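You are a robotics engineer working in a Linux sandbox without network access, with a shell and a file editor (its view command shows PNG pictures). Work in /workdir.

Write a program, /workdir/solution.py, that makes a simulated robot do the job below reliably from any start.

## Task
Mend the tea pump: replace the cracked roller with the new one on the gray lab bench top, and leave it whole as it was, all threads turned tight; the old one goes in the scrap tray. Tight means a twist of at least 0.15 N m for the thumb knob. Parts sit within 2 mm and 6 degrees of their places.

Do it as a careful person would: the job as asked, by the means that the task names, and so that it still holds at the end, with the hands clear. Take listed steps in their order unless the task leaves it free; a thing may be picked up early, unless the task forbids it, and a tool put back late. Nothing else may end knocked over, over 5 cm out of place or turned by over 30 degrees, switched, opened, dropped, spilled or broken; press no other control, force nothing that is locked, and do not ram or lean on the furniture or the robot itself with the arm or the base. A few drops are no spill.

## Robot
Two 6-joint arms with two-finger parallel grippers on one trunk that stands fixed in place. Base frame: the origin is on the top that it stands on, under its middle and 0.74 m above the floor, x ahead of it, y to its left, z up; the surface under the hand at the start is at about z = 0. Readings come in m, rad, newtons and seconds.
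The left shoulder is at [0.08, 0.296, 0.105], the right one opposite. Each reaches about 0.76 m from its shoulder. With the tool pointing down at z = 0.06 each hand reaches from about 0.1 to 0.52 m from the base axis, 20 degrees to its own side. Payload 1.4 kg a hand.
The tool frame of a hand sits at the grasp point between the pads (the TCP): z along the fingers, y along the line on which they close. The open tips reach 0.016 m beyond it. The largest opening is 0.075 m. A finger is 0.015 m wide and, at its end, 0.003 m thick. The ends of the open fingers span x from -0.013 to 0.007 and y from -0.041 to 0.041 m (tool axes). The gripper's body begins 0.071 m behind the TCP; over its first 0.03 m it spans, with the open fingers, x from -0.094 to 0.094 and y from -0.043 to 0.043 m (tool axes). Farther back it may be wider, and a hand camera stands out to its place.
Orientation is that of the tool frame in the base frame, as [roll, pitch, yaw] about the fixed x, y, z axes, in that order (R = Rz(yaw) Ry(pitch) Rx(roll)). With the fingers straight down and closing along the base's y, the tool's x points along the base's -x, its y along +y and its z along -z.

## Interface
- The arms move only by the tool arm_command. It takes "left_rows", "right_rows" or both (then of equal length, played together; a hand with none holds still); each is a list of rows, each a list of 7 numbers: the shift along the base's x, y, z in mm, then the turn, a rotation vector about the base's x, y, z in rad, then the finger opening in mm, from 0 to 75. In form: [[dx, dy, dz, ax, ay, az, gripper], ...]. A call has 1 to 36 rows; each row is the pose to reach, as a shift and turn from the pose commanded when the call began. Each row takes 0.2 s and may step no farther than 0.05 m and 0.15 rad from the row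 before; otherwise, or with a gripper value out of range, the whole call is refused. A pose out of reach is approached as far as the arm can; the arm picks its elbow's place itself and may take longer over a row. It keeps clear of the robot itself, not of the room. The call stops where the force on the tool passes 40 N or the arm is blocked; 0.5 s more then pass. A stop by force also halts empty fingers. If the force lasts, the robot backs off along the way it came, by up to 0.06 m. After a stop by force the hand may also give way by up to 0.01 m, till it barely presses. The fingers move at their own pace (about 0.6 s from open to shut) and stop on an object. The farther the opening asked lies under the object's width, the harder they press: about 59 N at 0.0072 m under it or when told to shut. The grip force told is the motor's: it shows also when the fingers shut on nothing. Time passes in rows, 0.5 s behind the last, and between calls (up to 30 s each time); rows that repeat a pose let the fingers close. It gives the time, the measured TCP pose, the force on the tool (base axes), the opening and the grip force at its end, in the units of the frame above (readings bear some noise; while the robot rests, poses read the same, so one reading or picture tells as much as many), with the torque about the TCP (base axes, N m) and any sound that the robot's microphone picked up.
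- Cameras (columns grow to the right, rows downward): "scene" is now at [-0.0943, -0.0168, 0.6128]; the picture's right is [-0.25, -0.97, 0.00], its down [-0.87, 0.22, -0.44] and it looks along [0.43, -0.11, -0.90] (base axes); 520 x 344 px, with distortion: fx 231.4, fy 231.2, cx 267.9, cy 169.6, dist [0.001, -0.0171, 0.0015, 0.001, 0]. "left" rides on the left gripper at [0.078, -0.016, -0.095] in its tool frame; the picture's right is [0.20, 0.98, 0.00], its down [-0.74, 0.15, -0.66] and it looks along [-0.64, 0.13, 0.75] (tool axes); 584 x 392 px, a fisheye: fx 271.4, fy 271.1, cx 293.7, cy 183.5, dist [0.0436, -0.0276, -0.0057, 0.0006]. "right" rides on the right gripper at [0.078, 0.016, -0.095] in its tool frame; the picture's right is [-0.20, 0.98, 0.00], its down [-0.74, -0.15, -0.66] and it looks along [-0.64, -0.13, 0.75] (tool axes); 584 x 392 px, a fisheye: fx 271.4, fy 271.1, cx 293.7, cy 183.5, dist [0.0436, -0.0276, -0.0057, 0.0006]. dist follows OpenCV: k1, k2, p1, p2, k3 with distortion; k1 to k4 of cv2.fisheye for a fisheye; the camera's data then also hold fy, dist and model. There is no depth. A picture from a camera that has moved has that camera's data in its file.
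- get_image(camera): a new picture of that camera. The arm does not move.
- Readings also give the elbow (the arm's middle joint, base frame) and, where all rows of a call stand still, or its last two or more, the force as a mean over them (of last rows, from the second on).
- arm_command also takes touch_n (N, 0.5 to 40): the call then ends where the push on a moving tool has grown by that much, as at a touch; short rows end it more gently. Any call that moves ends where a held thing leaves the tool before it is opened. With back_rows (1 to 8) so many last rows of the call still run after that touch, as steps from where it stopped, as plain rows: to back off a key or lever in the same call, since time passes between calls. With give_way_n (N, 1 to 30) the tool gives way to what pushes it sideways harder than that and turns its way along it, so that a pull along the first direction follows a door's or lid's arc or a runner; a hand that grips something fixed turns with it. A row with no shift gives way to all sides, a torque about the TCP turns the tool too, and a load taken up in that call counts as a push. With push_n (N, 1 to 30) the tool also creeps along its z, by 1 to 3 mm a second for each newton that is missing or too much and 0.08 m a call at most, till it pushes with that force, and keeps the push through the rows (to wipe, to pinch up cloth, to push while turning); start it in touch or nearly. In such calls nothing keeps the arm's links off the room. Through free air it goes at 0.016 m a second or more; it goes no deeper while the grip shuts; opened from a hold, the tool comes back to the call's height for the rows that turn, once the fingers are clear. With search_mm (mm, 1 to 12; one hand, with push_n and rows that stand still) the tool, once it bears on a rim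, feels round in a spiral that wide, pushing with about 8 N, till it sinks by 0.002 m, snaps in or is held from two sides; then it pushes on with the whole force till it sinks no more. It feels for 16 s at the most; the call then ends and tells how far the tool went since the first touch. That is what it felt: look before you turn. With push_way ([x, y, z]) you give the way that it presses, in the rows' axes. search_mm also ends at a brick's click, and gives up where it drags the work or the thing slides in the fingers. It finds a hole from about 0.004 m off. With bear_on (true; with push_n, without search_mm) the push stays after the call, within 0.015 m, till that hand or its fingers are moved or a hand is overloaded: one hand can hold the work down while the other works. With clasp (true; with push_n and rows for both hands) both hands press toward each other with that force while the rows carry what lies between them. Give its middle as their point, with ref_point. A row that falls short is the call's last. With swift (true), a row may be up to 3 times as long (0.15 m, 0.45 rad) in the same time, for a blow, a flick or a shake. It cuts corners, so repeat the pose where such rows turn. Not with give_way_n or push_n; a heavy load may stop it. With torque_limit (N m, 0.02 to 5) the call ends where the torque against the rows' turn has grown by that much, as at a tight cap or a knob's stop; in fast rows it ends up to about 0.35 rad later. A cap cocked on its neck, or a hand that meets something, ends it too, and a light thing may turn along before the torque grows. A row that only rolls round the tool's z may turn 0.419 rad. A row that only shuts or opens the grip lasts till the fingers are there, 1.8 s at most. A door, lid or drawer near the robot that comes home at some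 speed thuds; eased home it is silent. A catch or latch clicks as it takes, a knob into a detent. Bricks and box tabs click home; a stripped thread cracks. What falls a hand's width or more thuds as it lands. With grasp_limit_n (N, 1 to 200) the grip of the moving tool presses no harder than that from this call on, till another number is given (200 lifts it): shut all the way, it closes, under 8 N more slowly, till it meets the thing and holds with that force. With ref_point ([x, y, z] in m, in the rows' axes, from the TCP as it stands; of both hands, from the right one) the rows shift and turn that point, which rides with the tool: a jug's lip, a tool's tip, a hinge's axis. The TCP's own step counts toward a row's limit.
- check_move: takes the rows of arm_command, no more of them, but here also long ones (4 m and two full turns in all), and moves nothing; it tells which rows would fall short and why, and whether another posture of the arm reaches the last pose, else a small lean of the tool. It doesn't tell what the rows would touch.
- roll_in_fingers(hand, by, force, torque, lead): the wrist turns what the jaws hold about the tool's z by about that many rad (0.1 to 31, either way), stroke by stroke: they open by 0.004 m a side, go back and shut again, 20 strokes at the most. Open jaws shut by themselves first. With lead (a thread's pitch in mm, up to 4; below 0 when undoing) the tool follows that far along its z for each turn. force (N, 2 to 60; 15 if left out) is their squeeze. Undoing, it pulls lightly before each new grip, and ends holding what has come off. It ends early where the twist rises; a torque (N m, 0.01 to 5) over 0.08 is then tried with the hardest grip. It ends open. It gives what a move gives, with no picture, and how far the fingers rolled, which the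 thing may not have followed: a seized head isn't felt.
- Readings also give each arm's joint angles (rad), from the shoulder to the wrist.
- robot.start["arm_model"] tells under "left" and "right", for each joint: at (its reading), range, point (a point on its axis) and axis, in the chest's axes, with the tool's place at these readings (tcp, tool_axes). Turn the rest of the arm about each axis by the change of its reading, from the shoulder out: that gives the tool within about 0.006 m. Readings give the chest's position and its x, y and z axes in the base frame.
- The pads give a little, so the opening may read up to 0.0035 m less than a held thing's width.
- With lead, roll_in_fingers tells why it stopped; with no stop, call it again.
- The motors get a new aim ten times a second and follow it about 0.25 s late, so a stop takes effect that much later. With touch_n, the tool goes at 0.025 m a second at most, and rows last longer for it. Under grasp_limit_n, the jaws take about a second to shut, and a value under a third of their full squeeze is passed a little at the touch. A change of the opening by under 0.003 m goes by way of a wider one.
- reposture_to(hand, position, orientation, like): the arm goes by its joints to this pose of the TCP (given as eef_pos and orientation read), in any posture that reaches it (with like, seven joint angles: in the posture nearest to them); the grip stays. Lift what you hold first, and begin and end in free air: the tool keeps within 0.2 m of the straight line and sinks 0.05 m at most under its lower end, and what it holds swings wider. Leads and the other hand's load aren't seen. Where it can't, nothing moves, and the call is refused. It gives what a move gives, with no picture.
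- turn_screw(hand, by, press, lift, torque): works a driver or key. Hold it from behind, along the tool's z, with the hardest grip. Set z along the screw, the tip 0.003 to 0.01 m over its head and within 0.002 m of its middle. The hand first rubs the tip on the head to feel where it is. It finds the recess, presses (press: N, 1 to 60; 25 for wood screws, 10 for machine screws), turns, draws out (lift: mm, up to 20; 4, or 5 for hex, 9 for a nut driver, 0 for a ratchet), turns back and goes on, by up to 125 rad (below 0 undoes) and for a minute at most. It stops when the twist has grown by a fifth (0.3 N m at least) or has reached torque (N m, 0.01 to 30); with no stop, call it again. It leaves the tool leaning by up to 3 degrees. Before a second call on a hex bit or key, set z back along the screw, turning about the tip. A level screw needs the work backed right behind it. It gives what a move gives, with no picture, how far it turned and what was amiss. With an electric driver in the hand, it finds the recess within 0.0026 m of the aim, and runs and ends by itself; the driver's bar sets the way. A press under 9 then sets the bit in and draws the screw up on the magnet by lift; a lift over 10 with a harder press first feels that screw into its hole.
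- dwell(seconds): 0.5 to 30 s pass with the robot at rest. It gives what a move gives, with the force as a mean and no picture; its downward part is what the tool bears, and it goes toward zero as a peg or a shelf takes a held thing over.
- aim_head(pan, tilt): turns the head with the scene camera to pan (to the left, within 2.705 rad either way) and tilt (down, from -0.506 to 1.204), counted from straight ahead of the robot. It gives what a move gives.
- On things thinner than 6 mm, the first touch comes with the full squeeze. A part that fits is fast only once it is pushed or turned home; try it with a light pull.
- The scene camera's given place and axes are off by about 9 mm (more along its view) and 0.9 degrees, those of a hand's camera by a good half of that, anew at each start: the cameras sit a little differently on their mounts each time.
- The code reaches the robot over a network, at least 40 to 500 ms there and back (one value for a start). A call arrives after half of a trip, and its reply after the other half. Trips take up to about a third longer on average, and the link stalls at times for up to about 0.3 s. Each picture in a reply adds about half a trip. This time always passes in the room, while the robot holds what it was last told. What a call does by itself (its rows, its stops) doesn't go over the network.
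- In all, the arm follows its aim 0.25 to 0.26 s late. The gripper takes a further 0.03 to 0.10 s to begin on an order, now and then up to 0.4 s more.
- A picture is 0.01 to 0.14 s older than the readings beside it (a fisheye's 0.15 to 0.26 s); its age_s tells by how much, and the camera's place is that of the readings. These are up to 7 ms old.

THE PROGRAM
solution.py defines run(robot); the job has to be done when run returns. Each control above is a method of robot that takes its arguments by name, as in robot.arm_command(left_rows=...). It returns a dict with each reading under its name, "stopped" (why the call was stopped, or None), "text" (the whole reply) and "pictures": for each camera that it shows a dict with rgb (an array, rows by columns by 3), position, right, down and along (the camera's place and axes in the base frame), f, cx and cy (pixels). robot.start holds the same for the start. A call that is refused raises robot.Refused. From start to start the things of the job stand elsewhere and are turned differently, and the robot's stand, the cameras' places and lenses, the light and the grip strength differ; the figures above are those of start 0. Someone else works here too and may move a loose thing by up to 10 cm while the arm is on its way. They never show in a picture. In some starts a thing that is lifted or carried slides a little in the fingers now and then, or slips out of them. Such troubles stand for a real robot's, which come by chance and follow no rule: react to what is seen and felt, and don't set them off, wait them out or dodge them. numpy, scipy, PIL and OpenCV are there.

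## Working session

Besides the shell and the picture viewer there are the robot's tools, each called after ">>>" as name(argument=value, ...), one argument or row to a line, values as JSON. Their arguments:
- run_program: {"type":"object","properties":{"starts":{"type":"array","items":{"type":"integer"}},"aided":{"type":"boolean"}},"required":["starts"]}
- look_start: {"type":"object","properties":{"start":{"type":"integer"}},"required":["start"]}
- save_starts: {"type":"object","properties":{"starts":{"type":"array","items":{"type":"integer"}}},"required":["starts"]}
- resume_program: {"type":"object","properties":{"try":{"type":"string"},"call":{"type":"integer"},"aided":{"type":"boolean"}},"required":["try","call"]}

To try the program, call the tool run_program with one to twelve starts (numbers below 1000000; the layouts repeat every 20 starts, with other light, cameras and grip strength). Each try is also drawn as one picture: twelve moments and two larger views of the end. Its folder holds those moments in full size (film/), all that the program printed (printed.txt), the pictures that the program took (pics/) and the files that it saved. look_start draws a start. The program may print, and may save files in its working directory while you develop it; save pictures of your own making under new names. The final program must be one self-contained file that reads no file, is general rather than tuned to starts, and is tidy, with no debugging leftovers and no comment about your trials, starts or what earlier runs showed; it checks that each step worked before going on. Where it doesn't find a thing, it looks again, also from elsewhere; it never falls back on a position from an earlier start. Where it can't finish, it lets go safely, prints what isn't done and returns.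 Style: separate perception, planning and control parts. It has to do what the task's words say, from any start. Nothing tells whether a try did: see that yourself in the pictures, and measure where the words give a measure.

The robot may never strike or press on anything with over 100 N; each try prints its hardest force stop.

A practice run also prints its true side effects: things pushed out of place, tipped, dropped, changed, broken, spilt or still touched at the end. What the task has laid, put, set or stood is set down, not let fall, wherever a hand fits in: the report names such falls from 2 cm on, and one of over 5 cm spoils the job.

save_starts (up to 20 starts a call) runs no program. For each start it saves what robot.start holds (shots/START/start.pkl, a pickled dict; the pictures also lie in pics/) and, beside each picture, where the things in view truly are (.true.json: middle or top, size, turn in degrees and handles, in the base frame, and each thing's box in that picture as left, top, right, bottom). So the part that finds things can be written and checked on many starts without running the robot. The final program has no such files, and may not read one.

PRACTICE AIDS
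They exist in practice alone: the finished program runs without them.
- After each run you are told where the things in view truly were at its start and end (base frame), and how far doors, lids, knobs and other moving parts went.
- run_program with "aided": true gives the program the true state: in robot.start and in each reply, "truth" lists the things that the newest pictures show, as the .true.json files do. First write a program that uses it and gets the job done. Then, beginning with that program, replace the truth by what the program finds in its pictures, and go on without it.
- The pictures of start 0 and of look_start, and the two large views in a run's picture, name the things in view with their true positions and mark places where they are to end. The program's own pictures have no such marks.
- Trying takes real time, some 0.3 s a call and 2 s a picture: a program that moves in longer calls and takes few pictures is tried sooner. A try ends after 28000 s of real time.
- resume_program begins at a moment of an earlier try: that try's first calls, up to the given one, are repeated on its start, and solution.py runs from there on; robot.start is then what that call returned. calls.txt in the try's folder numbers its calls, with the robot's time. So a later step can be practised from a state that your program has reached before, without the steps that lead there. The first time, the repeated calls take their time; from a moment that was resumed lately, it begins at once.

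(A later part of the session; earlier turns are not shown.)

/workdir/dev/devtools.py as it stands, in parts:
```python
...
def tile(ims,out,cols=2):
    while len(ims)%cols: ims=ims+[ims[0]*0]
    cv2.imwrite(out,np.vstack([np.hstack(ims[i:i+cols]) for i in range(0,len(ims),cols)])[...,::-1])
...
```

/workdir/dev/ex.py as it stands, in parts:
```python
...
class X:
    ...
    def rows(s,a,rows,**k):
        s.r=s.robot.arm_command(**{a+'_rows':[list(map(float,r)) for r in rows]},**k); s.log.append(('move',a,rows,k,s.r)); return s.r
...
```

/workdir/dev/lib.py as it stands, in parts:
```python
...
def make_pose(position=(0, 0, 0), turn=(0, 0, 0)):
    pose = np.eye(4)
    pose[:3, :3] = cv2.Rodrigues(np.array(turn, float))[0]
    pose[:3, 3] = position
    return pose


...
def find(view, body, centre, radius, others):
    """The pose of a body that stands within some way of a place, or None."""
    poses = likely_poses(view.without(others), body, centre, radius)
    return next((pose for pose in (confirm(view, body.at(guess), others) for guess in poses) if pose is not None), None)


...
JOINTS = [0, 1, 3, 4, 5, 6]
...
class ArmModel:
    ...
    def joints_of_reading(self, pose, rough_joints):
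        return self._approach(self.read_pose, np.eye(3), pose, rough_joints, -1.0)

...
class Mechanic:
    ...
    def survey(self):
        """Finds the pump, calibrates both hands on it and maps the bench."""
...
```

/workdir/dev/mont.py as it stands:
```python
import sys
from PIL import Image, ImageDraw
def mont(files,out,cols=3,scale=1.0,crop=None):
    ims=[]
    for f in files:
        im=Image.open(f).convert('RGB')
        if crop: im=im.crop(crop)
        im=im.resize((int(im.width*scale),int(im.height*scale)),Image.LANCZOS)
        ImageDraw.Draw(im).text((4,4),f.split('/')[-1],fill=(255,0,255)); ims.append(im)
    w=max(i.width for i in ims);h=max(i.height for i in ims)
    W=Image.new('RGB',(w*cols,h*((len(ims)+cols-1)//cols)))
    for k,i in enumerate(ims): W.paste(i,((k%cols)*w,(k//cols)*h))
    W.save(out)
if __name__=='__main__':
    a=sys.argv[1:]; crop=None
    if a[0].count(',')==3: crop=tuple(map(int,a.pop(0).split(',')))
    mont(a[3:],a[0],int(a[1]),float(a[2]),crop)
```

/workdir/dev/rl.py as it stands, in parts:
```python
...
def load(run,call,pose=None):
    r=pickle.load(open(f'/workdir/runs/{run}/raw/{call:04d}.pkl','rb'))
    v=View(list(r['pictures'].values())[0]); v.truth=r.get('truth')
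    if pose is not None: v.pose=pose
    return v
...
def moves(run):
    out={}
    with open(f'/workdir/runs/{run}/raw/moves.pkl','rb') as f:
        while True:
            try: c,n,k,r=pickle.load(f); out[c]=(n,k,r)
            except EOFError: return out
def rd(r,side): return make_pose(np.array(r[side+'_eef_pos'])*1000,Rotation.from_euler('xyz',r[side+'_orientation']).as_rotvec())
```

```bash
cd /workdir/dev && python mont.py 150,100,950,700 ../v/a.png 2 0.85 ../runs/013_start10/ov/0170.jpg ../runs/013_start10/ov/0234.jpg ../runs/013_start11/ov/0272.jpg ../runs/013_start16/ov/0237.jpg; sed -n '/^\[8[4-9]\]/p;/^\[14[2-6]\]/p' ../runs/013_start12/log.txt | grep "release\|look" | cut -c1-150
```

```text
[87] look right 0 0 innov [ 0.  0.  0. -0.  0. -0.] at [ 190.96 -127.45   44.77]
[89] look right 184 189 innov [ 0.18 -0.49  0.43 -0.07 -0.12  0.  ] at [  1.99  -1.37 135.47]
[144] look right 0 0 innov [ 0. -0.  0.  0. -0.  0.] at [ 238.08 -175.01   40.87]
[146] look right 246 256 innov [-0.03 -0.3  -0.02  0.07 -0.07  0.06] at [  0.82  -1.   160.75]
```

View /workdir/v/a.png

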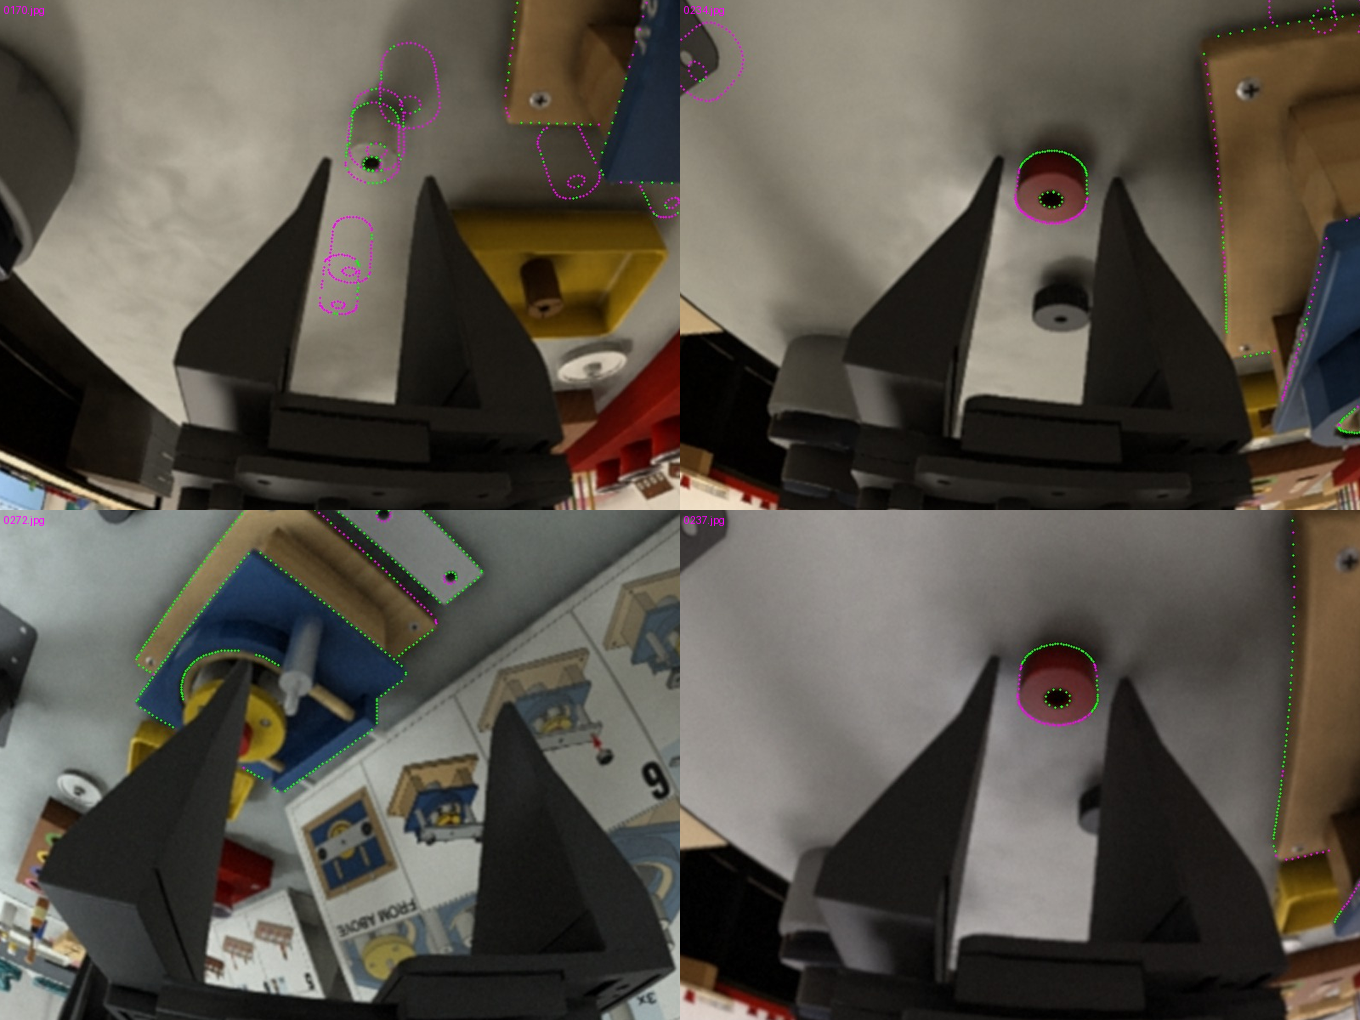

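```bash
cd /workdir/dev && cat > t2.py <<'E'
from rl import *
ims=[]
for run,c,pts in (('013_start10',234,{'collar top':(305,170),'knob top':(292,238)}),('013_start16',237,{'collar top':(310,163)}),('013_start10',170,{'brown side':(393,215),'brown top':(400,228),'wood':(400,60),'tray':(420,215)})):
    v=load(run,c)
    for n,(x,y) in pts.items(): print(n,v.rgb[y,x],'red %.2f warm %.2f light %.2f'%(v.redness[y,x],v.warmth[y,x],v.light[y,x]))
import glob,re
for f in sorted(glob.glob('../runs/013_*/log.txt')):
    run=f.split('/')[-2]; L=[l for l in open(f) if 'confirm new roller' in l]
    print(run,[ '%s/%s'%tuple(l.split()[4:6]) for l in L][:4],end=' ')
    T=open(f).read(); i=T.index('took new roller'); print(re.findall(r'hold (\d+ \d+)',T[i:])[:3])
    for l in L[:3]:
        v=load(run,int(l[1:l.index(']')])); y=90 if l is L[0] else 135 if l is L[1] else 175
        ims.append(cv2.resize(v.rgb[y-45:y+45,260:330].astype(np.uint8),None,fx=2.5,fy=2.5,interpolation=cv2.INTER_CUBIC))
tile(ims,'../v/a.png',9)
E
python t2.py
```

```text
collar top [112.  63.  57.] red 0.48 warm 0.47 light -0.55
knob top [89. 86. 79.] red -0.00 warm -0.04 light -0.44
collar top [98. 49. 49.] red 0.59 warm 0.56 light -0.71
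brown side [24. 12.  3.] red 0.44 warm 0.93 light -2.04
brown top [85. 57. 28.] red 0.31 warm 0.79 light -0.90
wood [105.  79.  46.] red 0.22 warm 0.59 light -0.60
tray [127.  95.  14.] red 0.23 warm 1.67 light -0.78
013_start10 ['49/71', '25/71', '34/71', '15/40'] ['38 40', '17 23', '25 32']
013_start11 ['19/71', '59/71', '56/71', '48/71'] ['32 41', '24 29', '28 35']
013_start12 ['22/71', '61/71', '57/71', '53/71'] ['24 41', '24 41', '27 35']
013_start13 ['64/71', '62/71', '60/71', '39/39'] ['36 43', '26 31', '31 37']
013_start14 ['53/71', '45/71', '54/71', '34/35'] ['34 45', '25 35', '20 28']
013_start16 ['58/71', '54/71', '59/71', '30/38'] ['29 38', '27 38', '25 35']
013_start17 ['60/71', '50/71', '54/71', '36/39'] ['30 39', '28 39', '29 36']
013_start18 ['61/71', '12/71', '62/71', '65/71'] ['32 42', '33 42', '34 38']
013_start19 ['69/71', '61/71', '58/71', '36/36'] ['35 41', '19 26', '29 35']
013_start7 ['65/71', '61/71', '55/71', '35/38'] ['24 39', '31 39', '30 36']
013_start8 ['60/71', '47/71', '50/71', '33/33'] ['44 47', '38 38', '24 24']
013_start9 ['57/71', '50/71', '55/71', '35/39'] ['32 43', '33 43', '33 40']
```

View /workdir/v/a.png

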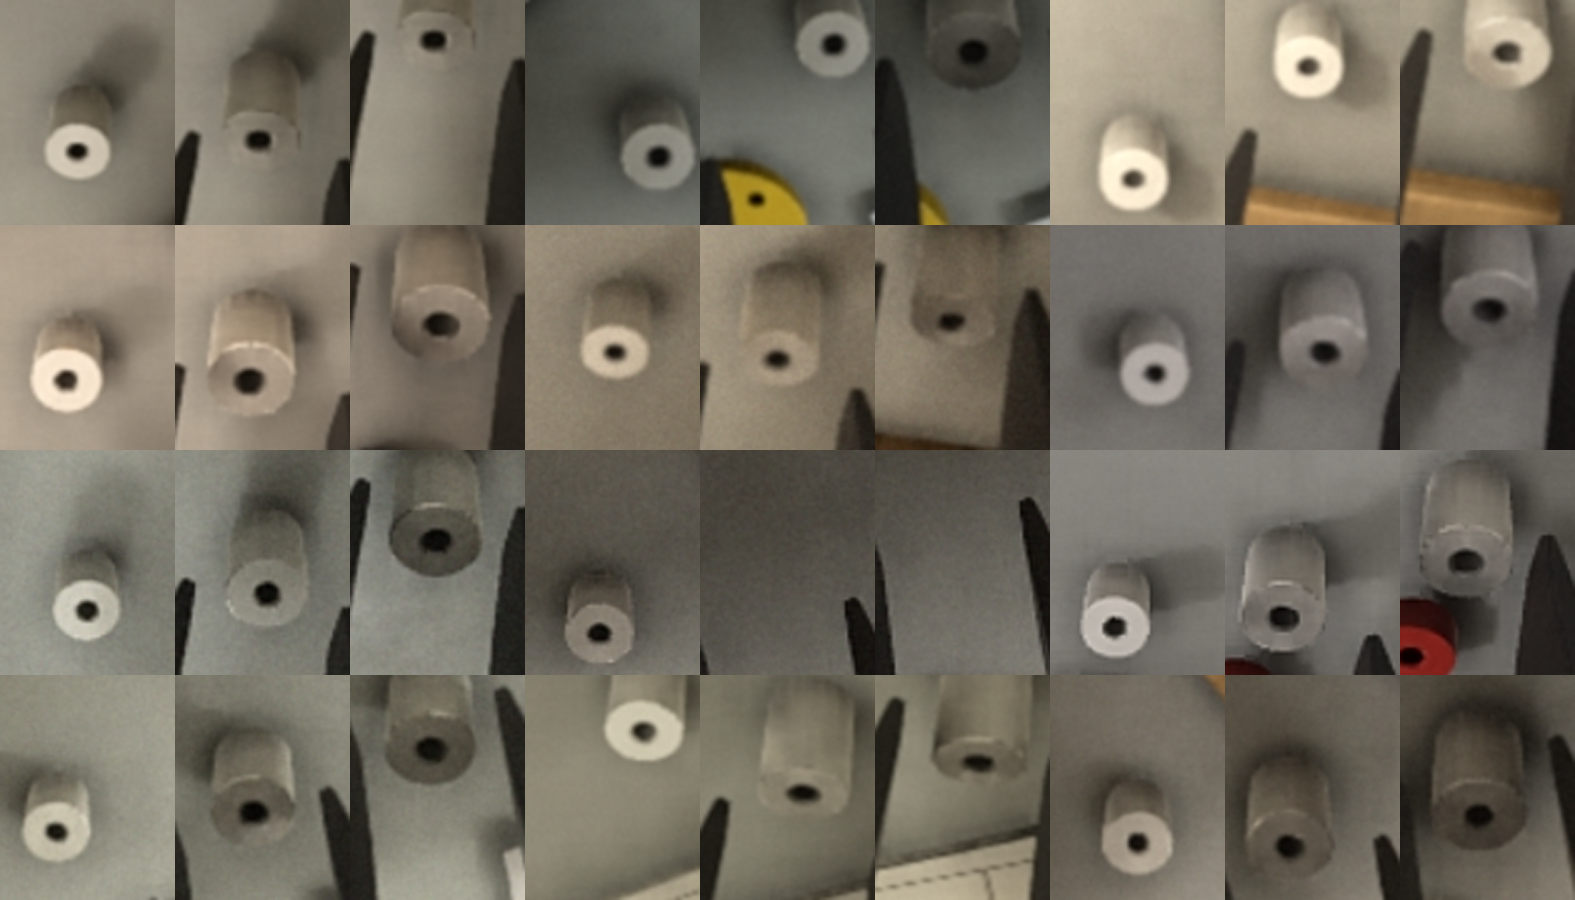

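```bash
cd /workdir/dev && cat > slides.py <<'E'
import re,sys,numpy as np
for d in sys.argv[1:]:
    prev=None
    for l in open(d+'/log.txt'):
        if ' took ' in l: name=' '.join(l.split()[2:4]); prev=None
        if 'wider' in l:
            x=l.split(); v=np.array(re.findall(r'\[([^\[\]]+)\]',l)[1].split(),float)
            if float(x[3])>float(x[2])+0.12 or float(x[2])<0.5: print(d.split('/')[-1],x[0],name,'wider',x[2],x[3],v.round(1))
        if '  hold' in l:
            v=np.array(re.findall(r'\[([^\[\]]+)\]',l)[1].split(),float)
            if np.abs(v[:3]).max()>2.5 or np.abs(v[3:]).max()>3: print(d.split('/')[-1],l.split()[0],name,'hold',*l.split()[2:4],v.round(1),l[l.find('TRUE'):].strip())
E
python slides.py ../runs/013_* | cut -c1-150; grep -c spiral ../runs/013_*/log.txt | tr '\n' ' '; grep -h spiral -B3 ../runs/013_start9/log.txt | grep "thread\|spiral" | cut -c1-140
```

```text
013_start14 [171] new roller wider 0.58 0.76 [-0.   1.3 -0.3  1.3  0.1  0.2]
013_start16 [270] bridge 31.5 wider 0.51 0.65 [ 0.6 -1.2 -1.6 -0.7 -0.1 -0.3]
013_start16 [280] bridge 31.5 wider 0.63 0.76 [-0.5  1.9  1.6  1.9  0.2  0.2]
013_start17 [96] bridge 31.5 wider 0.66 0.85 [ 0.4  0.1 -2.2 -1.  -0.1 -0.4]
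013_start18 [107] bridge 31.6 wider 0.53 0.8 [-0.   0.9 -3.9  0.5 -0.1 -0.4]
013_start18 [170] cracked roller wider 0.63 0.84 [-1.7  0.9  0.3  1.7  2.9 -0. ]
013_start9 [281] bridge 31.7 wider 0.67 0.83 [-0.1 -2.  -3.4  0.7  0.1  0.1]
../runs/013_start10/log.txt:0 ../runs/013_start11/log.txt:1 ../runs/013_start12/log.txt:2 ../runs/013_start13/log.txt:1 ../runs/013_start14/log.txt:0 ../runs/013_start16/log.txt:3 ../runs/013_start17/log.txt:0 ../runs/013_start18/log.txt:2 ../runs/013_start19/log.txt:0 ../runs/013_start7/log.txt:0 ../runs/013_start8/log.txt:1 ../runs/013_start9/log.txt:1 [190] thread [ 0.27  2.23 -0.51  0.95 -0.15 -0.03] [-18.17   2.08  96.99] [-0.1  2.8  4.6]
[192] spiral [ 2.32  1.58 -0.47  0.8  -0.55 -0.24] [-16.35   0.92  97.03] [1.  1.1 4.3]
```

```bash
cd /workdir/runs && for n in 9 11 12 13 16 18 8; do grep -B7 "spiral" 013_start$n/log.txt | grep "hold\|thread\|spiral\|settled" | sed "s/^/$n /; s/TRUE.*\[/T[/" | tr -s ' ' | cut -c1-150; done; grep -n "took bridge" -A4 013_start9/log.txt | tail -5 | cut -c1-170
```

```text
9 [183] hold 33 43 [-0.15 0.33 0.2 0.04 -0.11 -0.01] [-21.79 2.52 127.81 0.94 -0.71 -14.57] T[-22. 3. 140.] -23.0 2
9 [185] hold 33 40 [-0.05 0.25 0.29 -0.04 -0.19 -0. ] [-19.86 0.02 102.29 -0.19 -0.13 -15.16] T[-20. 0. 114.] -24.0 0
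9 [189] settled [ 0.59 1.75 -0.09]
9 [190] thread [ 0.27 2.23 -0.51 0.95 -0.15 -0.03] [-18.17 2.08 96.99] [-0.1 2.8 4.6]
9 [191] hold 32 40 [-0.11 0.24 0.24 -0.03 -0.18 -0. ] [-18.39 2.9 97.2 1.05 -0.26 -15.04] T[-19. 3. 109.] -24.0 1
9 [192] spiral [ 2.32 1.58 -0.47 0.8 -0.55 -0.24] [-16.35 0.92 97.03] [1. 1.1 4.3]
11 [242] hold 29 35 [ 0.1 0.16 -0.18 0.08 -0.06 -0. ] [ 0.15 1.23 127.92 0.12 -0.2 -14.97] T[ 0. 1. 134.] -104.0 0
11 [244] hold 30 35 [ 0.1 0.1 -0.16 0.08 -0.05 -0.01] [ -0.1 0.56 119.59 -0.17 -0.06 -15. ] T[ 0. 0. 126.] -104.0 0
11 [248] settled [ 0.01 -1.36 1.22]
11 [249] thread [-0.27 0.29 -1.64 0.29 0.15 0.05] [ -0.19 0.35 114.86] [0.8 1.1 1.9]
11 [250] hold 30 35 [ 0.09 0.09 -0.1 0.14 -0.07 -0.01] [ 0.92 -0.69 115.33 0.36 0.08 -15.1 ] T[ 1. -1. 121.] -104.0 0
11 [251] spiral [-0.06 -0.02 -7.71 -0.24 0.01 -0.04] [ -0.06 -0.01 108.79] [ 0.4 0.4 -0.1]
12 [318] hold 34 34 [0.07 0.16 0.16 0.06 0.04 0.01] [ 1.9 -56.14 136.46 0.07 0.28 -0.03] T[ 2. -56. 144.] -31.0 0
12 [320] hold 35 38 [0.1 0.11 0.2 0.07 0.05 0.01] [ 1.19 -55.71 129.02 -0.12 0.35 0.21] T[ 1. -56. 136.] -31.0 0
12 [324] settled [ 0.34 -0.12 -0.06]
12 [325] thread [ 0.67 1.62 0.3 0.41 -0.23 -0.16] [ 0.67 -54.38 125.3 ] [0.2 1.1 6.5]
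12 [326] hold 36 38 [ 0.15 0.11 0.22 -0. 0.01 0.02] [ 1.44 -53.55 125.52 0.21 -0.28 -0.29] T[ 1. -54. 133.] -31.0 0
12 [327] spiral [ 1.42 0.86 0.55 0.64 -0.68 0.26] [ 1.42 -55.14 125.55] [-0.5 1. 7.2]
12 [330] hold 36 37 [0.11 0.17 0.16 0.01 0.02 0.02] [ 2.58 -55.37 129.74 -0.18 -0.39 0.21] T[ 3. -56. 137.] -30.0 1
12 [334] settled [-0.33 -0.15 0.22]
12 [335] thread [ 0.73 2.11 0.37 0.89 -0.46 -0.41] [ 0.73 -53.89 125.37] [0.1 0.3 6.4]
12 [336] hold 35 37 [0.09 0.14 0.18 0.05 0.03 0.01] [ 1.86 -53.28 125.4 0.93 -0.43 -0.55] T[ 2. -54. 133.] -31.0 1
12 [337] spiral [ 1.62 1.07 0.41 0.83 -1.27 0.24] [ 1.62 -54.93 125.41] [-1.3 2.5 6.9]
13 [327] hold 34 37 [-0.55 -0.14 0.03 0.04 -0.24 0.02] [ 0.9 -55.49 135.81 -0.08 -0.3 0.64] T[ 0. -55. 143.] -6.0 0
13 [329] hold 36 37 [-0.53 -0.08 -0.1 -0.01 0.01 0.02] [ 0.65 -55.29 127.7 0.13 0.17 0.63] T[ 0. -55. 135.] -6.0 0
13 [332] settled [ 0.31 -0.14 0. ]
13 [333] thread [-0.07 -0.33 -2.04 -0.37 -0.29 -0.1 ] [ -0.07 -56.33 122.96] [ 1.1 -0.3 0.8]
13 [334] hold 39 39 [-0.54 -0.1 -0.11 -0.02 0.04 0.02] [ 0.18 -56.16 123.14 -0.41 -0.13 -0.09] T[ -1. -56. 130.] -6.0 0
13 [335] spiral [ 1.13 0.25 -4.68 -0.41 -0.66 -0.08] [ 1.13 -55.75 120.32] [-1. 1.7 1. ]
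16 [184] hold 25 35 [-0.03 0.22 0.2 -0.31 -0.03 -0. ] [-18.86 -0.18 101.93 -0.09 -0.51 120. ] T[-19. 0. 114.] 43.0 1
16 [188] settled [-0.37 0.38 0.4 ]
16 [189] thread [ 0.24 -0.79 -2.19 -0.21 -0.09 0.09] [-18.44 0.6 95.31] [1. 0. 1.8]
16 [190] hold 27 35 [-0.07 0.25 0.23 -0.28 -0.02 -0.01] [-19.37 -0.55 95.71 0.18 -0.3 120.05] T[-20. -1. 108.] 43.0 1
16 [191] spiral [ 0.26 -0.26 -7.9 -0.06 0.06 0.08] [-18.9 0.35 89.6 ] [-0.3 0.9 -0.5]
16 [274] hold 74 101 [-0.42 1.66 0.77 0.92 0.15 0.25] [ 0.89 0.16 126.42 0.84 0.34 0.27] T[ 1. 0. 131.] -90.0 0
16 [278] settled [ 0. -0.39 1.93]
16 [279] thread [ 0.36 -0.89 0.2 -0.62 -0.46 -0.04] [ 0.36 -0.89 125.2 ] [ 1.7 -0.5 5.5]
16 [280] hold 76 100 [ 0. -0. 0. 0. -0. 0.] [ -0.38 -1.84 126.32 0.26 -0.2 -0.17] T[ 0. -2. 130.] -90.0 0
16 [281] spiral [-0.34 -0.87 0.94 -1.1 -1.04 -0.18] [ -0.34 -0.87 125.94] [-1. 1.3 1.6]
16 [284] hold 74 100 [-0.08 0.14 0.28 1.12 0.05 -0.13] [ -0.08 -0.9 128.81 1.41 0.31 -0.25] T[ 0. -1. 132.] -90.0 1
16 [288] settled [-0.21 -0.05 0.2 ]
16 [289] thread [ 0.17 -0.54 -2.2 -0.21 -0.26 -0.09] [ 0.17 -0.54 122.8 ] [ 0. -0.5 -1.4]
16 [290] hold 74 101 [-0.14 0.15 0.25 1.16 0.05 -0.2 ] [ 0.44 -0.62 122.8 -0.15 -0.25 0.06] T[ 1. -1. 126.] -90.0 0
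16 [291] spiral [-0.28 1.01 -7.82 -0.08 -0.24 0.01] [ -0.28 1.01 117.18] [-0.7 0.6 -1.8]
18 [250] hold 29 34 [ 0.42 -0.44 0.24 -0.2 -0.21 0. ] [ -3.28 0.9 124.22 -0.41 -0.19 -149.98] T[ -3. 1. 130.] 121.0 0
18 [252] hold 28 34 [ 0.41 -0.43 0.25 -0.17 -0.18 0. ] [ -1.47 -0.71 118.23 -0.45 -0.28 -149.96] T[ -1. -1. 124.] 121.0 0
18 [255] settled [0.27 0.32 0.24]
18 [256] thread [-0.81 -0.35 -1.84 -0.3 0.45 -0.02] [ 0.53 0.71 114.66] [-0.4 1. 1.2]
18 [257] hold 28 34 [ 0.41 -0.42 0.24 -0.2 -0.2 0. ] [ 0.03 -0.08 114.33 0.4 0.46 -149.93] T[ 0. 0. 120.] 121.0 1
18 [258] spiral [-0.17 -1.3 -8.87 -0.04 -0.41 0.04] [ -0.5 1.21 107.63] [ 0.4 -0.2 0.7]
18 [325] hold 38 38 [-0.43 -0.26 -0.42 -0.14 0.14 0.07] [ -0.15 53.92 136.64 -0.52 0.18 -15.66] T[ -1. 53. 144.] -17.0 1
18 [327] hold 37 37 [-0.43 -0.26 -0.43 -0.13 0.14 0.06] [ 0.25 55.56 129.4 0.09 0.12 -15.33] T[ -1. 55. 136.] -16.0 1
18 [331] settled [-0.15 -0.94 0.65]
18 [332] thread [ 0.38 0.53 -1.04 -0.56 -0.92 0.29] [ 0.51 56.42 123.96] [-0.3 0.9 0.6]
18 [333] hold 37 37 [-0.45 -0.27 -0.42 -0.14 0.16 0.06] [ 0.13 56.38 124.59 -0.66 -0.75 -14.86] T[ -1. 56. 131.] -16.0 2
18 [334] spiral [-0.02 -0.81 -4.58 -0.27 -0.54 0.04] [ -0.23 55.23 120.42] [-0.5 3.3 -0.3]
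8 [175] hold 38 38 [-0.01 -0.05 0.36 0.29 0.23 -0.05] [-20.41 -0.8 127.54 -0.29 0.21 44.55] T[-20. -1. 138.] 160.0 0
8 [177] hold 24 24 [ 0.05 -0.2 0.35 0.1 0.17 0.07] [-20.2 -1.07 97.4 0.08 -0.13 44.68] T[-20. -1. 108.] 160.0 0
8 [181] settled [0.56 0.14 1.28]
8 [182] thread [ 0.3 1.39 0.43 -0.3 0.01 -0.02] [-19.77 1.19 97.93] [-0.4 -0.3 3.5]
8 [183] hold 30 30 [ 0.08 -0.31 0.31 0.01 0.22 0.2 ] [-18.88 1.47 97.91 -0.45 -0.34 45.11] T[-18. 2. 109.] 160.0 0
8 [184] spiral [-1.27 -0.08 -7.94 -0. 0.11 -0.45] [-19.84 -0.96 89.56] [-0.9 1.7 -1. ]
304:[269] took bridge 31.7 [-0.55  0.    0.19]
305-[270]       lag [ 0.8  -1.55 -4.5 ]
306-[271] look right 116 224 innov [-0.16 -0.18  0.26  0.05  0.05 -0.1 ] at [-142.89   61.19   47.61]
307-[271]    wider 0.61 0.7 [ 0.59  0.68 -1.16  0.42 -0.14  0.24]
308-[271]    hold 63 103 [ 0.36  0.31 -0.46 -0.06 -0.08  0.07] [-141.4    62.94   29.92   -0.79    0.01  -30.33] TRUE [-143.   61.   34.] -120.0 1
```

```bash
cd /workdir/dev && cat > t3.py <<'E'
from rl import *
import sys,glob
run=sys.argv[1]; a,b=int(sys.argv[2]),int(sys.argv[3])
m,P=pickle.load(open(glob.glob(f'../runs/{run}/st/*survey.pkl')[0],'rb'))
M=moves(run); C={}; pj=None
for c,(n,k,r) in M.items():
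    if n!='arm_command': continue
    side='left' if 'left_rows' in k else 'right'; rows=k[side+'_rows']; R=rd(r,side)
    if side not in C or r['stopped']: C[side]=R.copy(); continue
    x=rows[-1]; C[side][:3,3]+=x[:3]; C[side][:3,:3]=make_pose(turn=x[3:6])[:3,:3]@C[side][:3,:3]
    if a<=c<=b:
        mod=m.hands[side=='right'].model; j0=np.array(r[side+'_joint angles'])[JOINTS]
        jr,jc=mod.joints_of_reading(R,j0),mod.joints_of_reading(C[side],j0)
        if pj is not None: print(c,len(rows),'cmd',np.array(x[:3]).round(1),'dcmd',((jc-pj[1])*1000).round(),'dread',((jr-pj[0])*1000).round(),'lag',((jr-jc)*1000).round())
        pj=(jr,jc)
E
python t3.py 013_start9 176 200 | tr -s ' '; echo; python t3.py 013_start12 316 336 | tr -s ' '
```

```text
177 4 cmd [-1.1 -2.1 -5.3] dcmd [ -0. 1. 19. -10. -1. -0.] dread [ -0. -2. 28. -14. -1. -0.] lag [ -1. -12. 32. -25. 1. 2.]
178 4 cmd [0.3 1. 0.9] dcmd [ 0. 4. -10. 5. -0. -0.] dread [ -0. 4. -19. 10. -0. -0.] lag [ -1. -12. 23. -20. 1. 2.]
179 2 cmd [0. 0. 0.] dcmd [ 0. -0. 0. -0. 0. -0.] dread [ 0. 2. -4. 7. 0. -2.] lag [ -1. -10. 20. -13. 1. 0.]
180 11 cmd [ 1.6 -1.5 38.2] dcmd [ -3. 8. -165. 156. 3. -1.] dread [ -2. 8. -154. 145. -1. -2.] lag [ 1. -10. 30. -23. -3. -1.]
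182 14 cmd [ -29.6 -126.3 89.3] dcmd [ -80. -525. 464. 49. 3. 181.] dread [ -73. -535. 470. 45. 7. 183.] lag [ 8. -19. 37. -27. 1. 1.]
184 10 cmd [ 1.2 -0.4 -27.1] dcmd [ -5. -0. 109. -94. -3. -3.] dread [ -9. 7. 93. -79. -4. -0.] lag [ 4. -12. 20. -12. 1. 4.]
186 4 cmd [ 0.9 -0.1 -2.3] dcmd [ -4. -2. 11. -11. -3. -7.] dread [-2. 2. 8. -6. -1. 0.] lag [ 6. -8. 17. -7. 3. 11.]
187 4 cmd [0.2 1.4 0.2] dcmd [-0. -2. 1. -6. -4. -4.] dread [ -3. -1. 2. -3. -7. -10.] lag [ 4. -7. 19. -4. -0. 6.]
188 4 cmd [0. 0.9 0.7] dcmd [ 2. -1. -1. -3. 3. 5.] dread [ 1. -2. 2. -2. 1. 1.] lag [ 2. -8. 22. -4. -2. 2.]
189 4 cmd [0.2 0.7 0.6] dcmd [ 1. 1. -3. -1. 2. 4.] dread [ 0. 1. -4. -7. -1. 6.] lag [ 1. -7. 20. -10. -6. 3.]
190 10 cmd [-0.8 -1.5 -9.4] dcmd [ 1. -3. 42. -32. 3. -1.] dread [ 1. -11. 26. -25. 2. -1.] lag [ 1. -15. 3. -2. -7. 4.]
192 34 cmd [-0.9 -0.9 -0.6] dcmd [-1. 3. -1. 6. -4. 3.] dread [-2. 1. 1. -1. 7. 2.] lag [ 0. -17. 6. -10. 5. 3.]
193 8 cmd [ 0.2 -0.3 17. ] dcmd [ -1. 5. -74. 69. 0. -1.] dread [ -1. 10. -55. 58. -1. -1.] lag [ 0. -12. 25. -21. 4. 3.]
194 5 cmd [-0.1 0.1 -6. ] dcmd [ 0. -2. 27. -25. -0. 0.] dread [ -1. 1. 21. -17. 0. -2.] lag [ -1. -9. 19. -13. 4. 1.]
196 4 cmd [-1.3 0. -2.3] dcmd [ 2. -3. 12. -8. -4. -2.] dread [ 2. 0. 14. -8. -4. -0.] lag [ -1. -6. 20. -12. 4. 2.]
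197 4 cmd [-0.3 1.3 1.5] dcmd [ 2. -2. -4. -1. -1. 0.] dread [ 2. -0. -4. 1. -4. 2.] lag [ -2. -4. 20. -11. 1. 4.]
198 4 cmd [0.5 0.1 0.6] dcmd [ 0. -2. 0. -2. 3. -1.] dread [-0. 1. -2. -0. 0. -5.] lag [-2. -1. 18. -9. -2. 0.]
199 10 cmd [-0. -0.2 -9. ] dcmd [ 1. -5. 43. -40. 3. 4.] dread [ -1. -10. 47. -43. 2. 1.] lag [ -4. -5. 21. -12. -3. -3.]
200 17 cmd [ 0.7 -1. -33.1] dcmd [ -3. 12. 116. -116. -0. 1.] dread [ 2. 2. 102. -105. 0. 5.] lag [ 2. -15. 7. -1. -2. 2.]

319 5 cmd [-0.5 0.6 -7.6] dcmd [ 5. -1. 32. -30. 3. 5.] dread [ 4. -2. 33. -29. 0. 1.] lag [ -6. -0. -2. 5. -5. -21.]
321 4 cmd [-1.5 -0.2 -1.4] dcmd [ 8. -7. 12. -9. 4. 11.] dread [ 12. -8. 15. -12. 6. 10.] lag [ -2. -1. 1. 2. -2. -22.]
322 4 cmd [1.4 0.5 0.4] dcmd [-6. 7. -7. 2. -1. 1.] dread [-5. 0. -1. 2. -1. 0.] lag [ -0. -8. 8. 2. -3. -23.]
323 4 cmd [0.9 1.3 0.2] dcmd [-1. 7. -6. -0. 0. 1.] dread [-5. 7. -6. -0. 0. 1.] lag [ -4. -8. 8. 2. -3. -23.]
324 4 cmd [-0.6 0.4 -0. ] dcmd [ 3. 0. 0. 0. 0. -0.] dread [ 1. 0. -0. -0. 0. 1.] lag [ -6. -7. 7. 1. -3. -21.]
325 10 cmd [-0.6 0.3 -9.5] dcmd [ 3. -3. 40. -37. -0. -1.] dread [ 3. -2. 9. -15. 1. 2.] lag [ -6. -6. -24. 23. -2. -18.]
327 34 cmd [ 0.1 -2.1 -1.1] dcmd [ -6. -8. 10. -2. -4. -11.] dread [ 1. -10. 9. -6. 5. -6.] lag [ 1. -9. -25. 19. 8. -14.]
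328 8 cmd [ 0.2 -0.2 17. ] dcmd [ -1. 5. -72. 67. 0. -1.] dread [ -3. 12. -39. 44. -1. -3.] lag [ -1. -2. 7. -4. 7. -16.]
329 5 cmd [-0.1 0.1 -6. ] dcmd [ 0. -2. 26. -24. -0. 0.] dread [ -3. 1. 10. -12. -0. -3.] lag [ -5. 1. -8. 7. 7. -20.]
331 4 cmd [-2.7 -0.6 -2.1] dcmd [ 3. -7. 13. -6. -8. 6.] dread [ 2. -4. 16. -7. -11. 3.] lag [ -6. 4. -5. 7. 4. -24.]
332 4 cmd [1.2 1.2 0.9] dcmd [-0. 3. -6. -2. 4. 6.] dread [-0. -1. 1. -4. -0. 4.] lag [ -6. -0. 1. 5. -1. -25.]
333 4 cmd [1.2 0.6 0.9] dcmd [-0. 4. -6. 2. 5. 2.] dread [-1. 2. -3. 1. 1. 1.] lag [ -6. -2. 5. 4. -5. -26.]
334 4 cmd [0.7 0.4 0.7] dcmd [ 1. 2. -4. 1. 4. 1.] dread [ 1. -1. -2. -0. 4. 6.] lag [ -6. -5. 6. 4. -4. -21.]
335 10 cmd [ 0.1 0.3 -9.8] dcmd [ 0. -0. 39. -37. -0. -4.] dread [ 1. -6. 13. -22. 1. 3.] lag [ -6. -10. -20. 18. -3. -13.]
```

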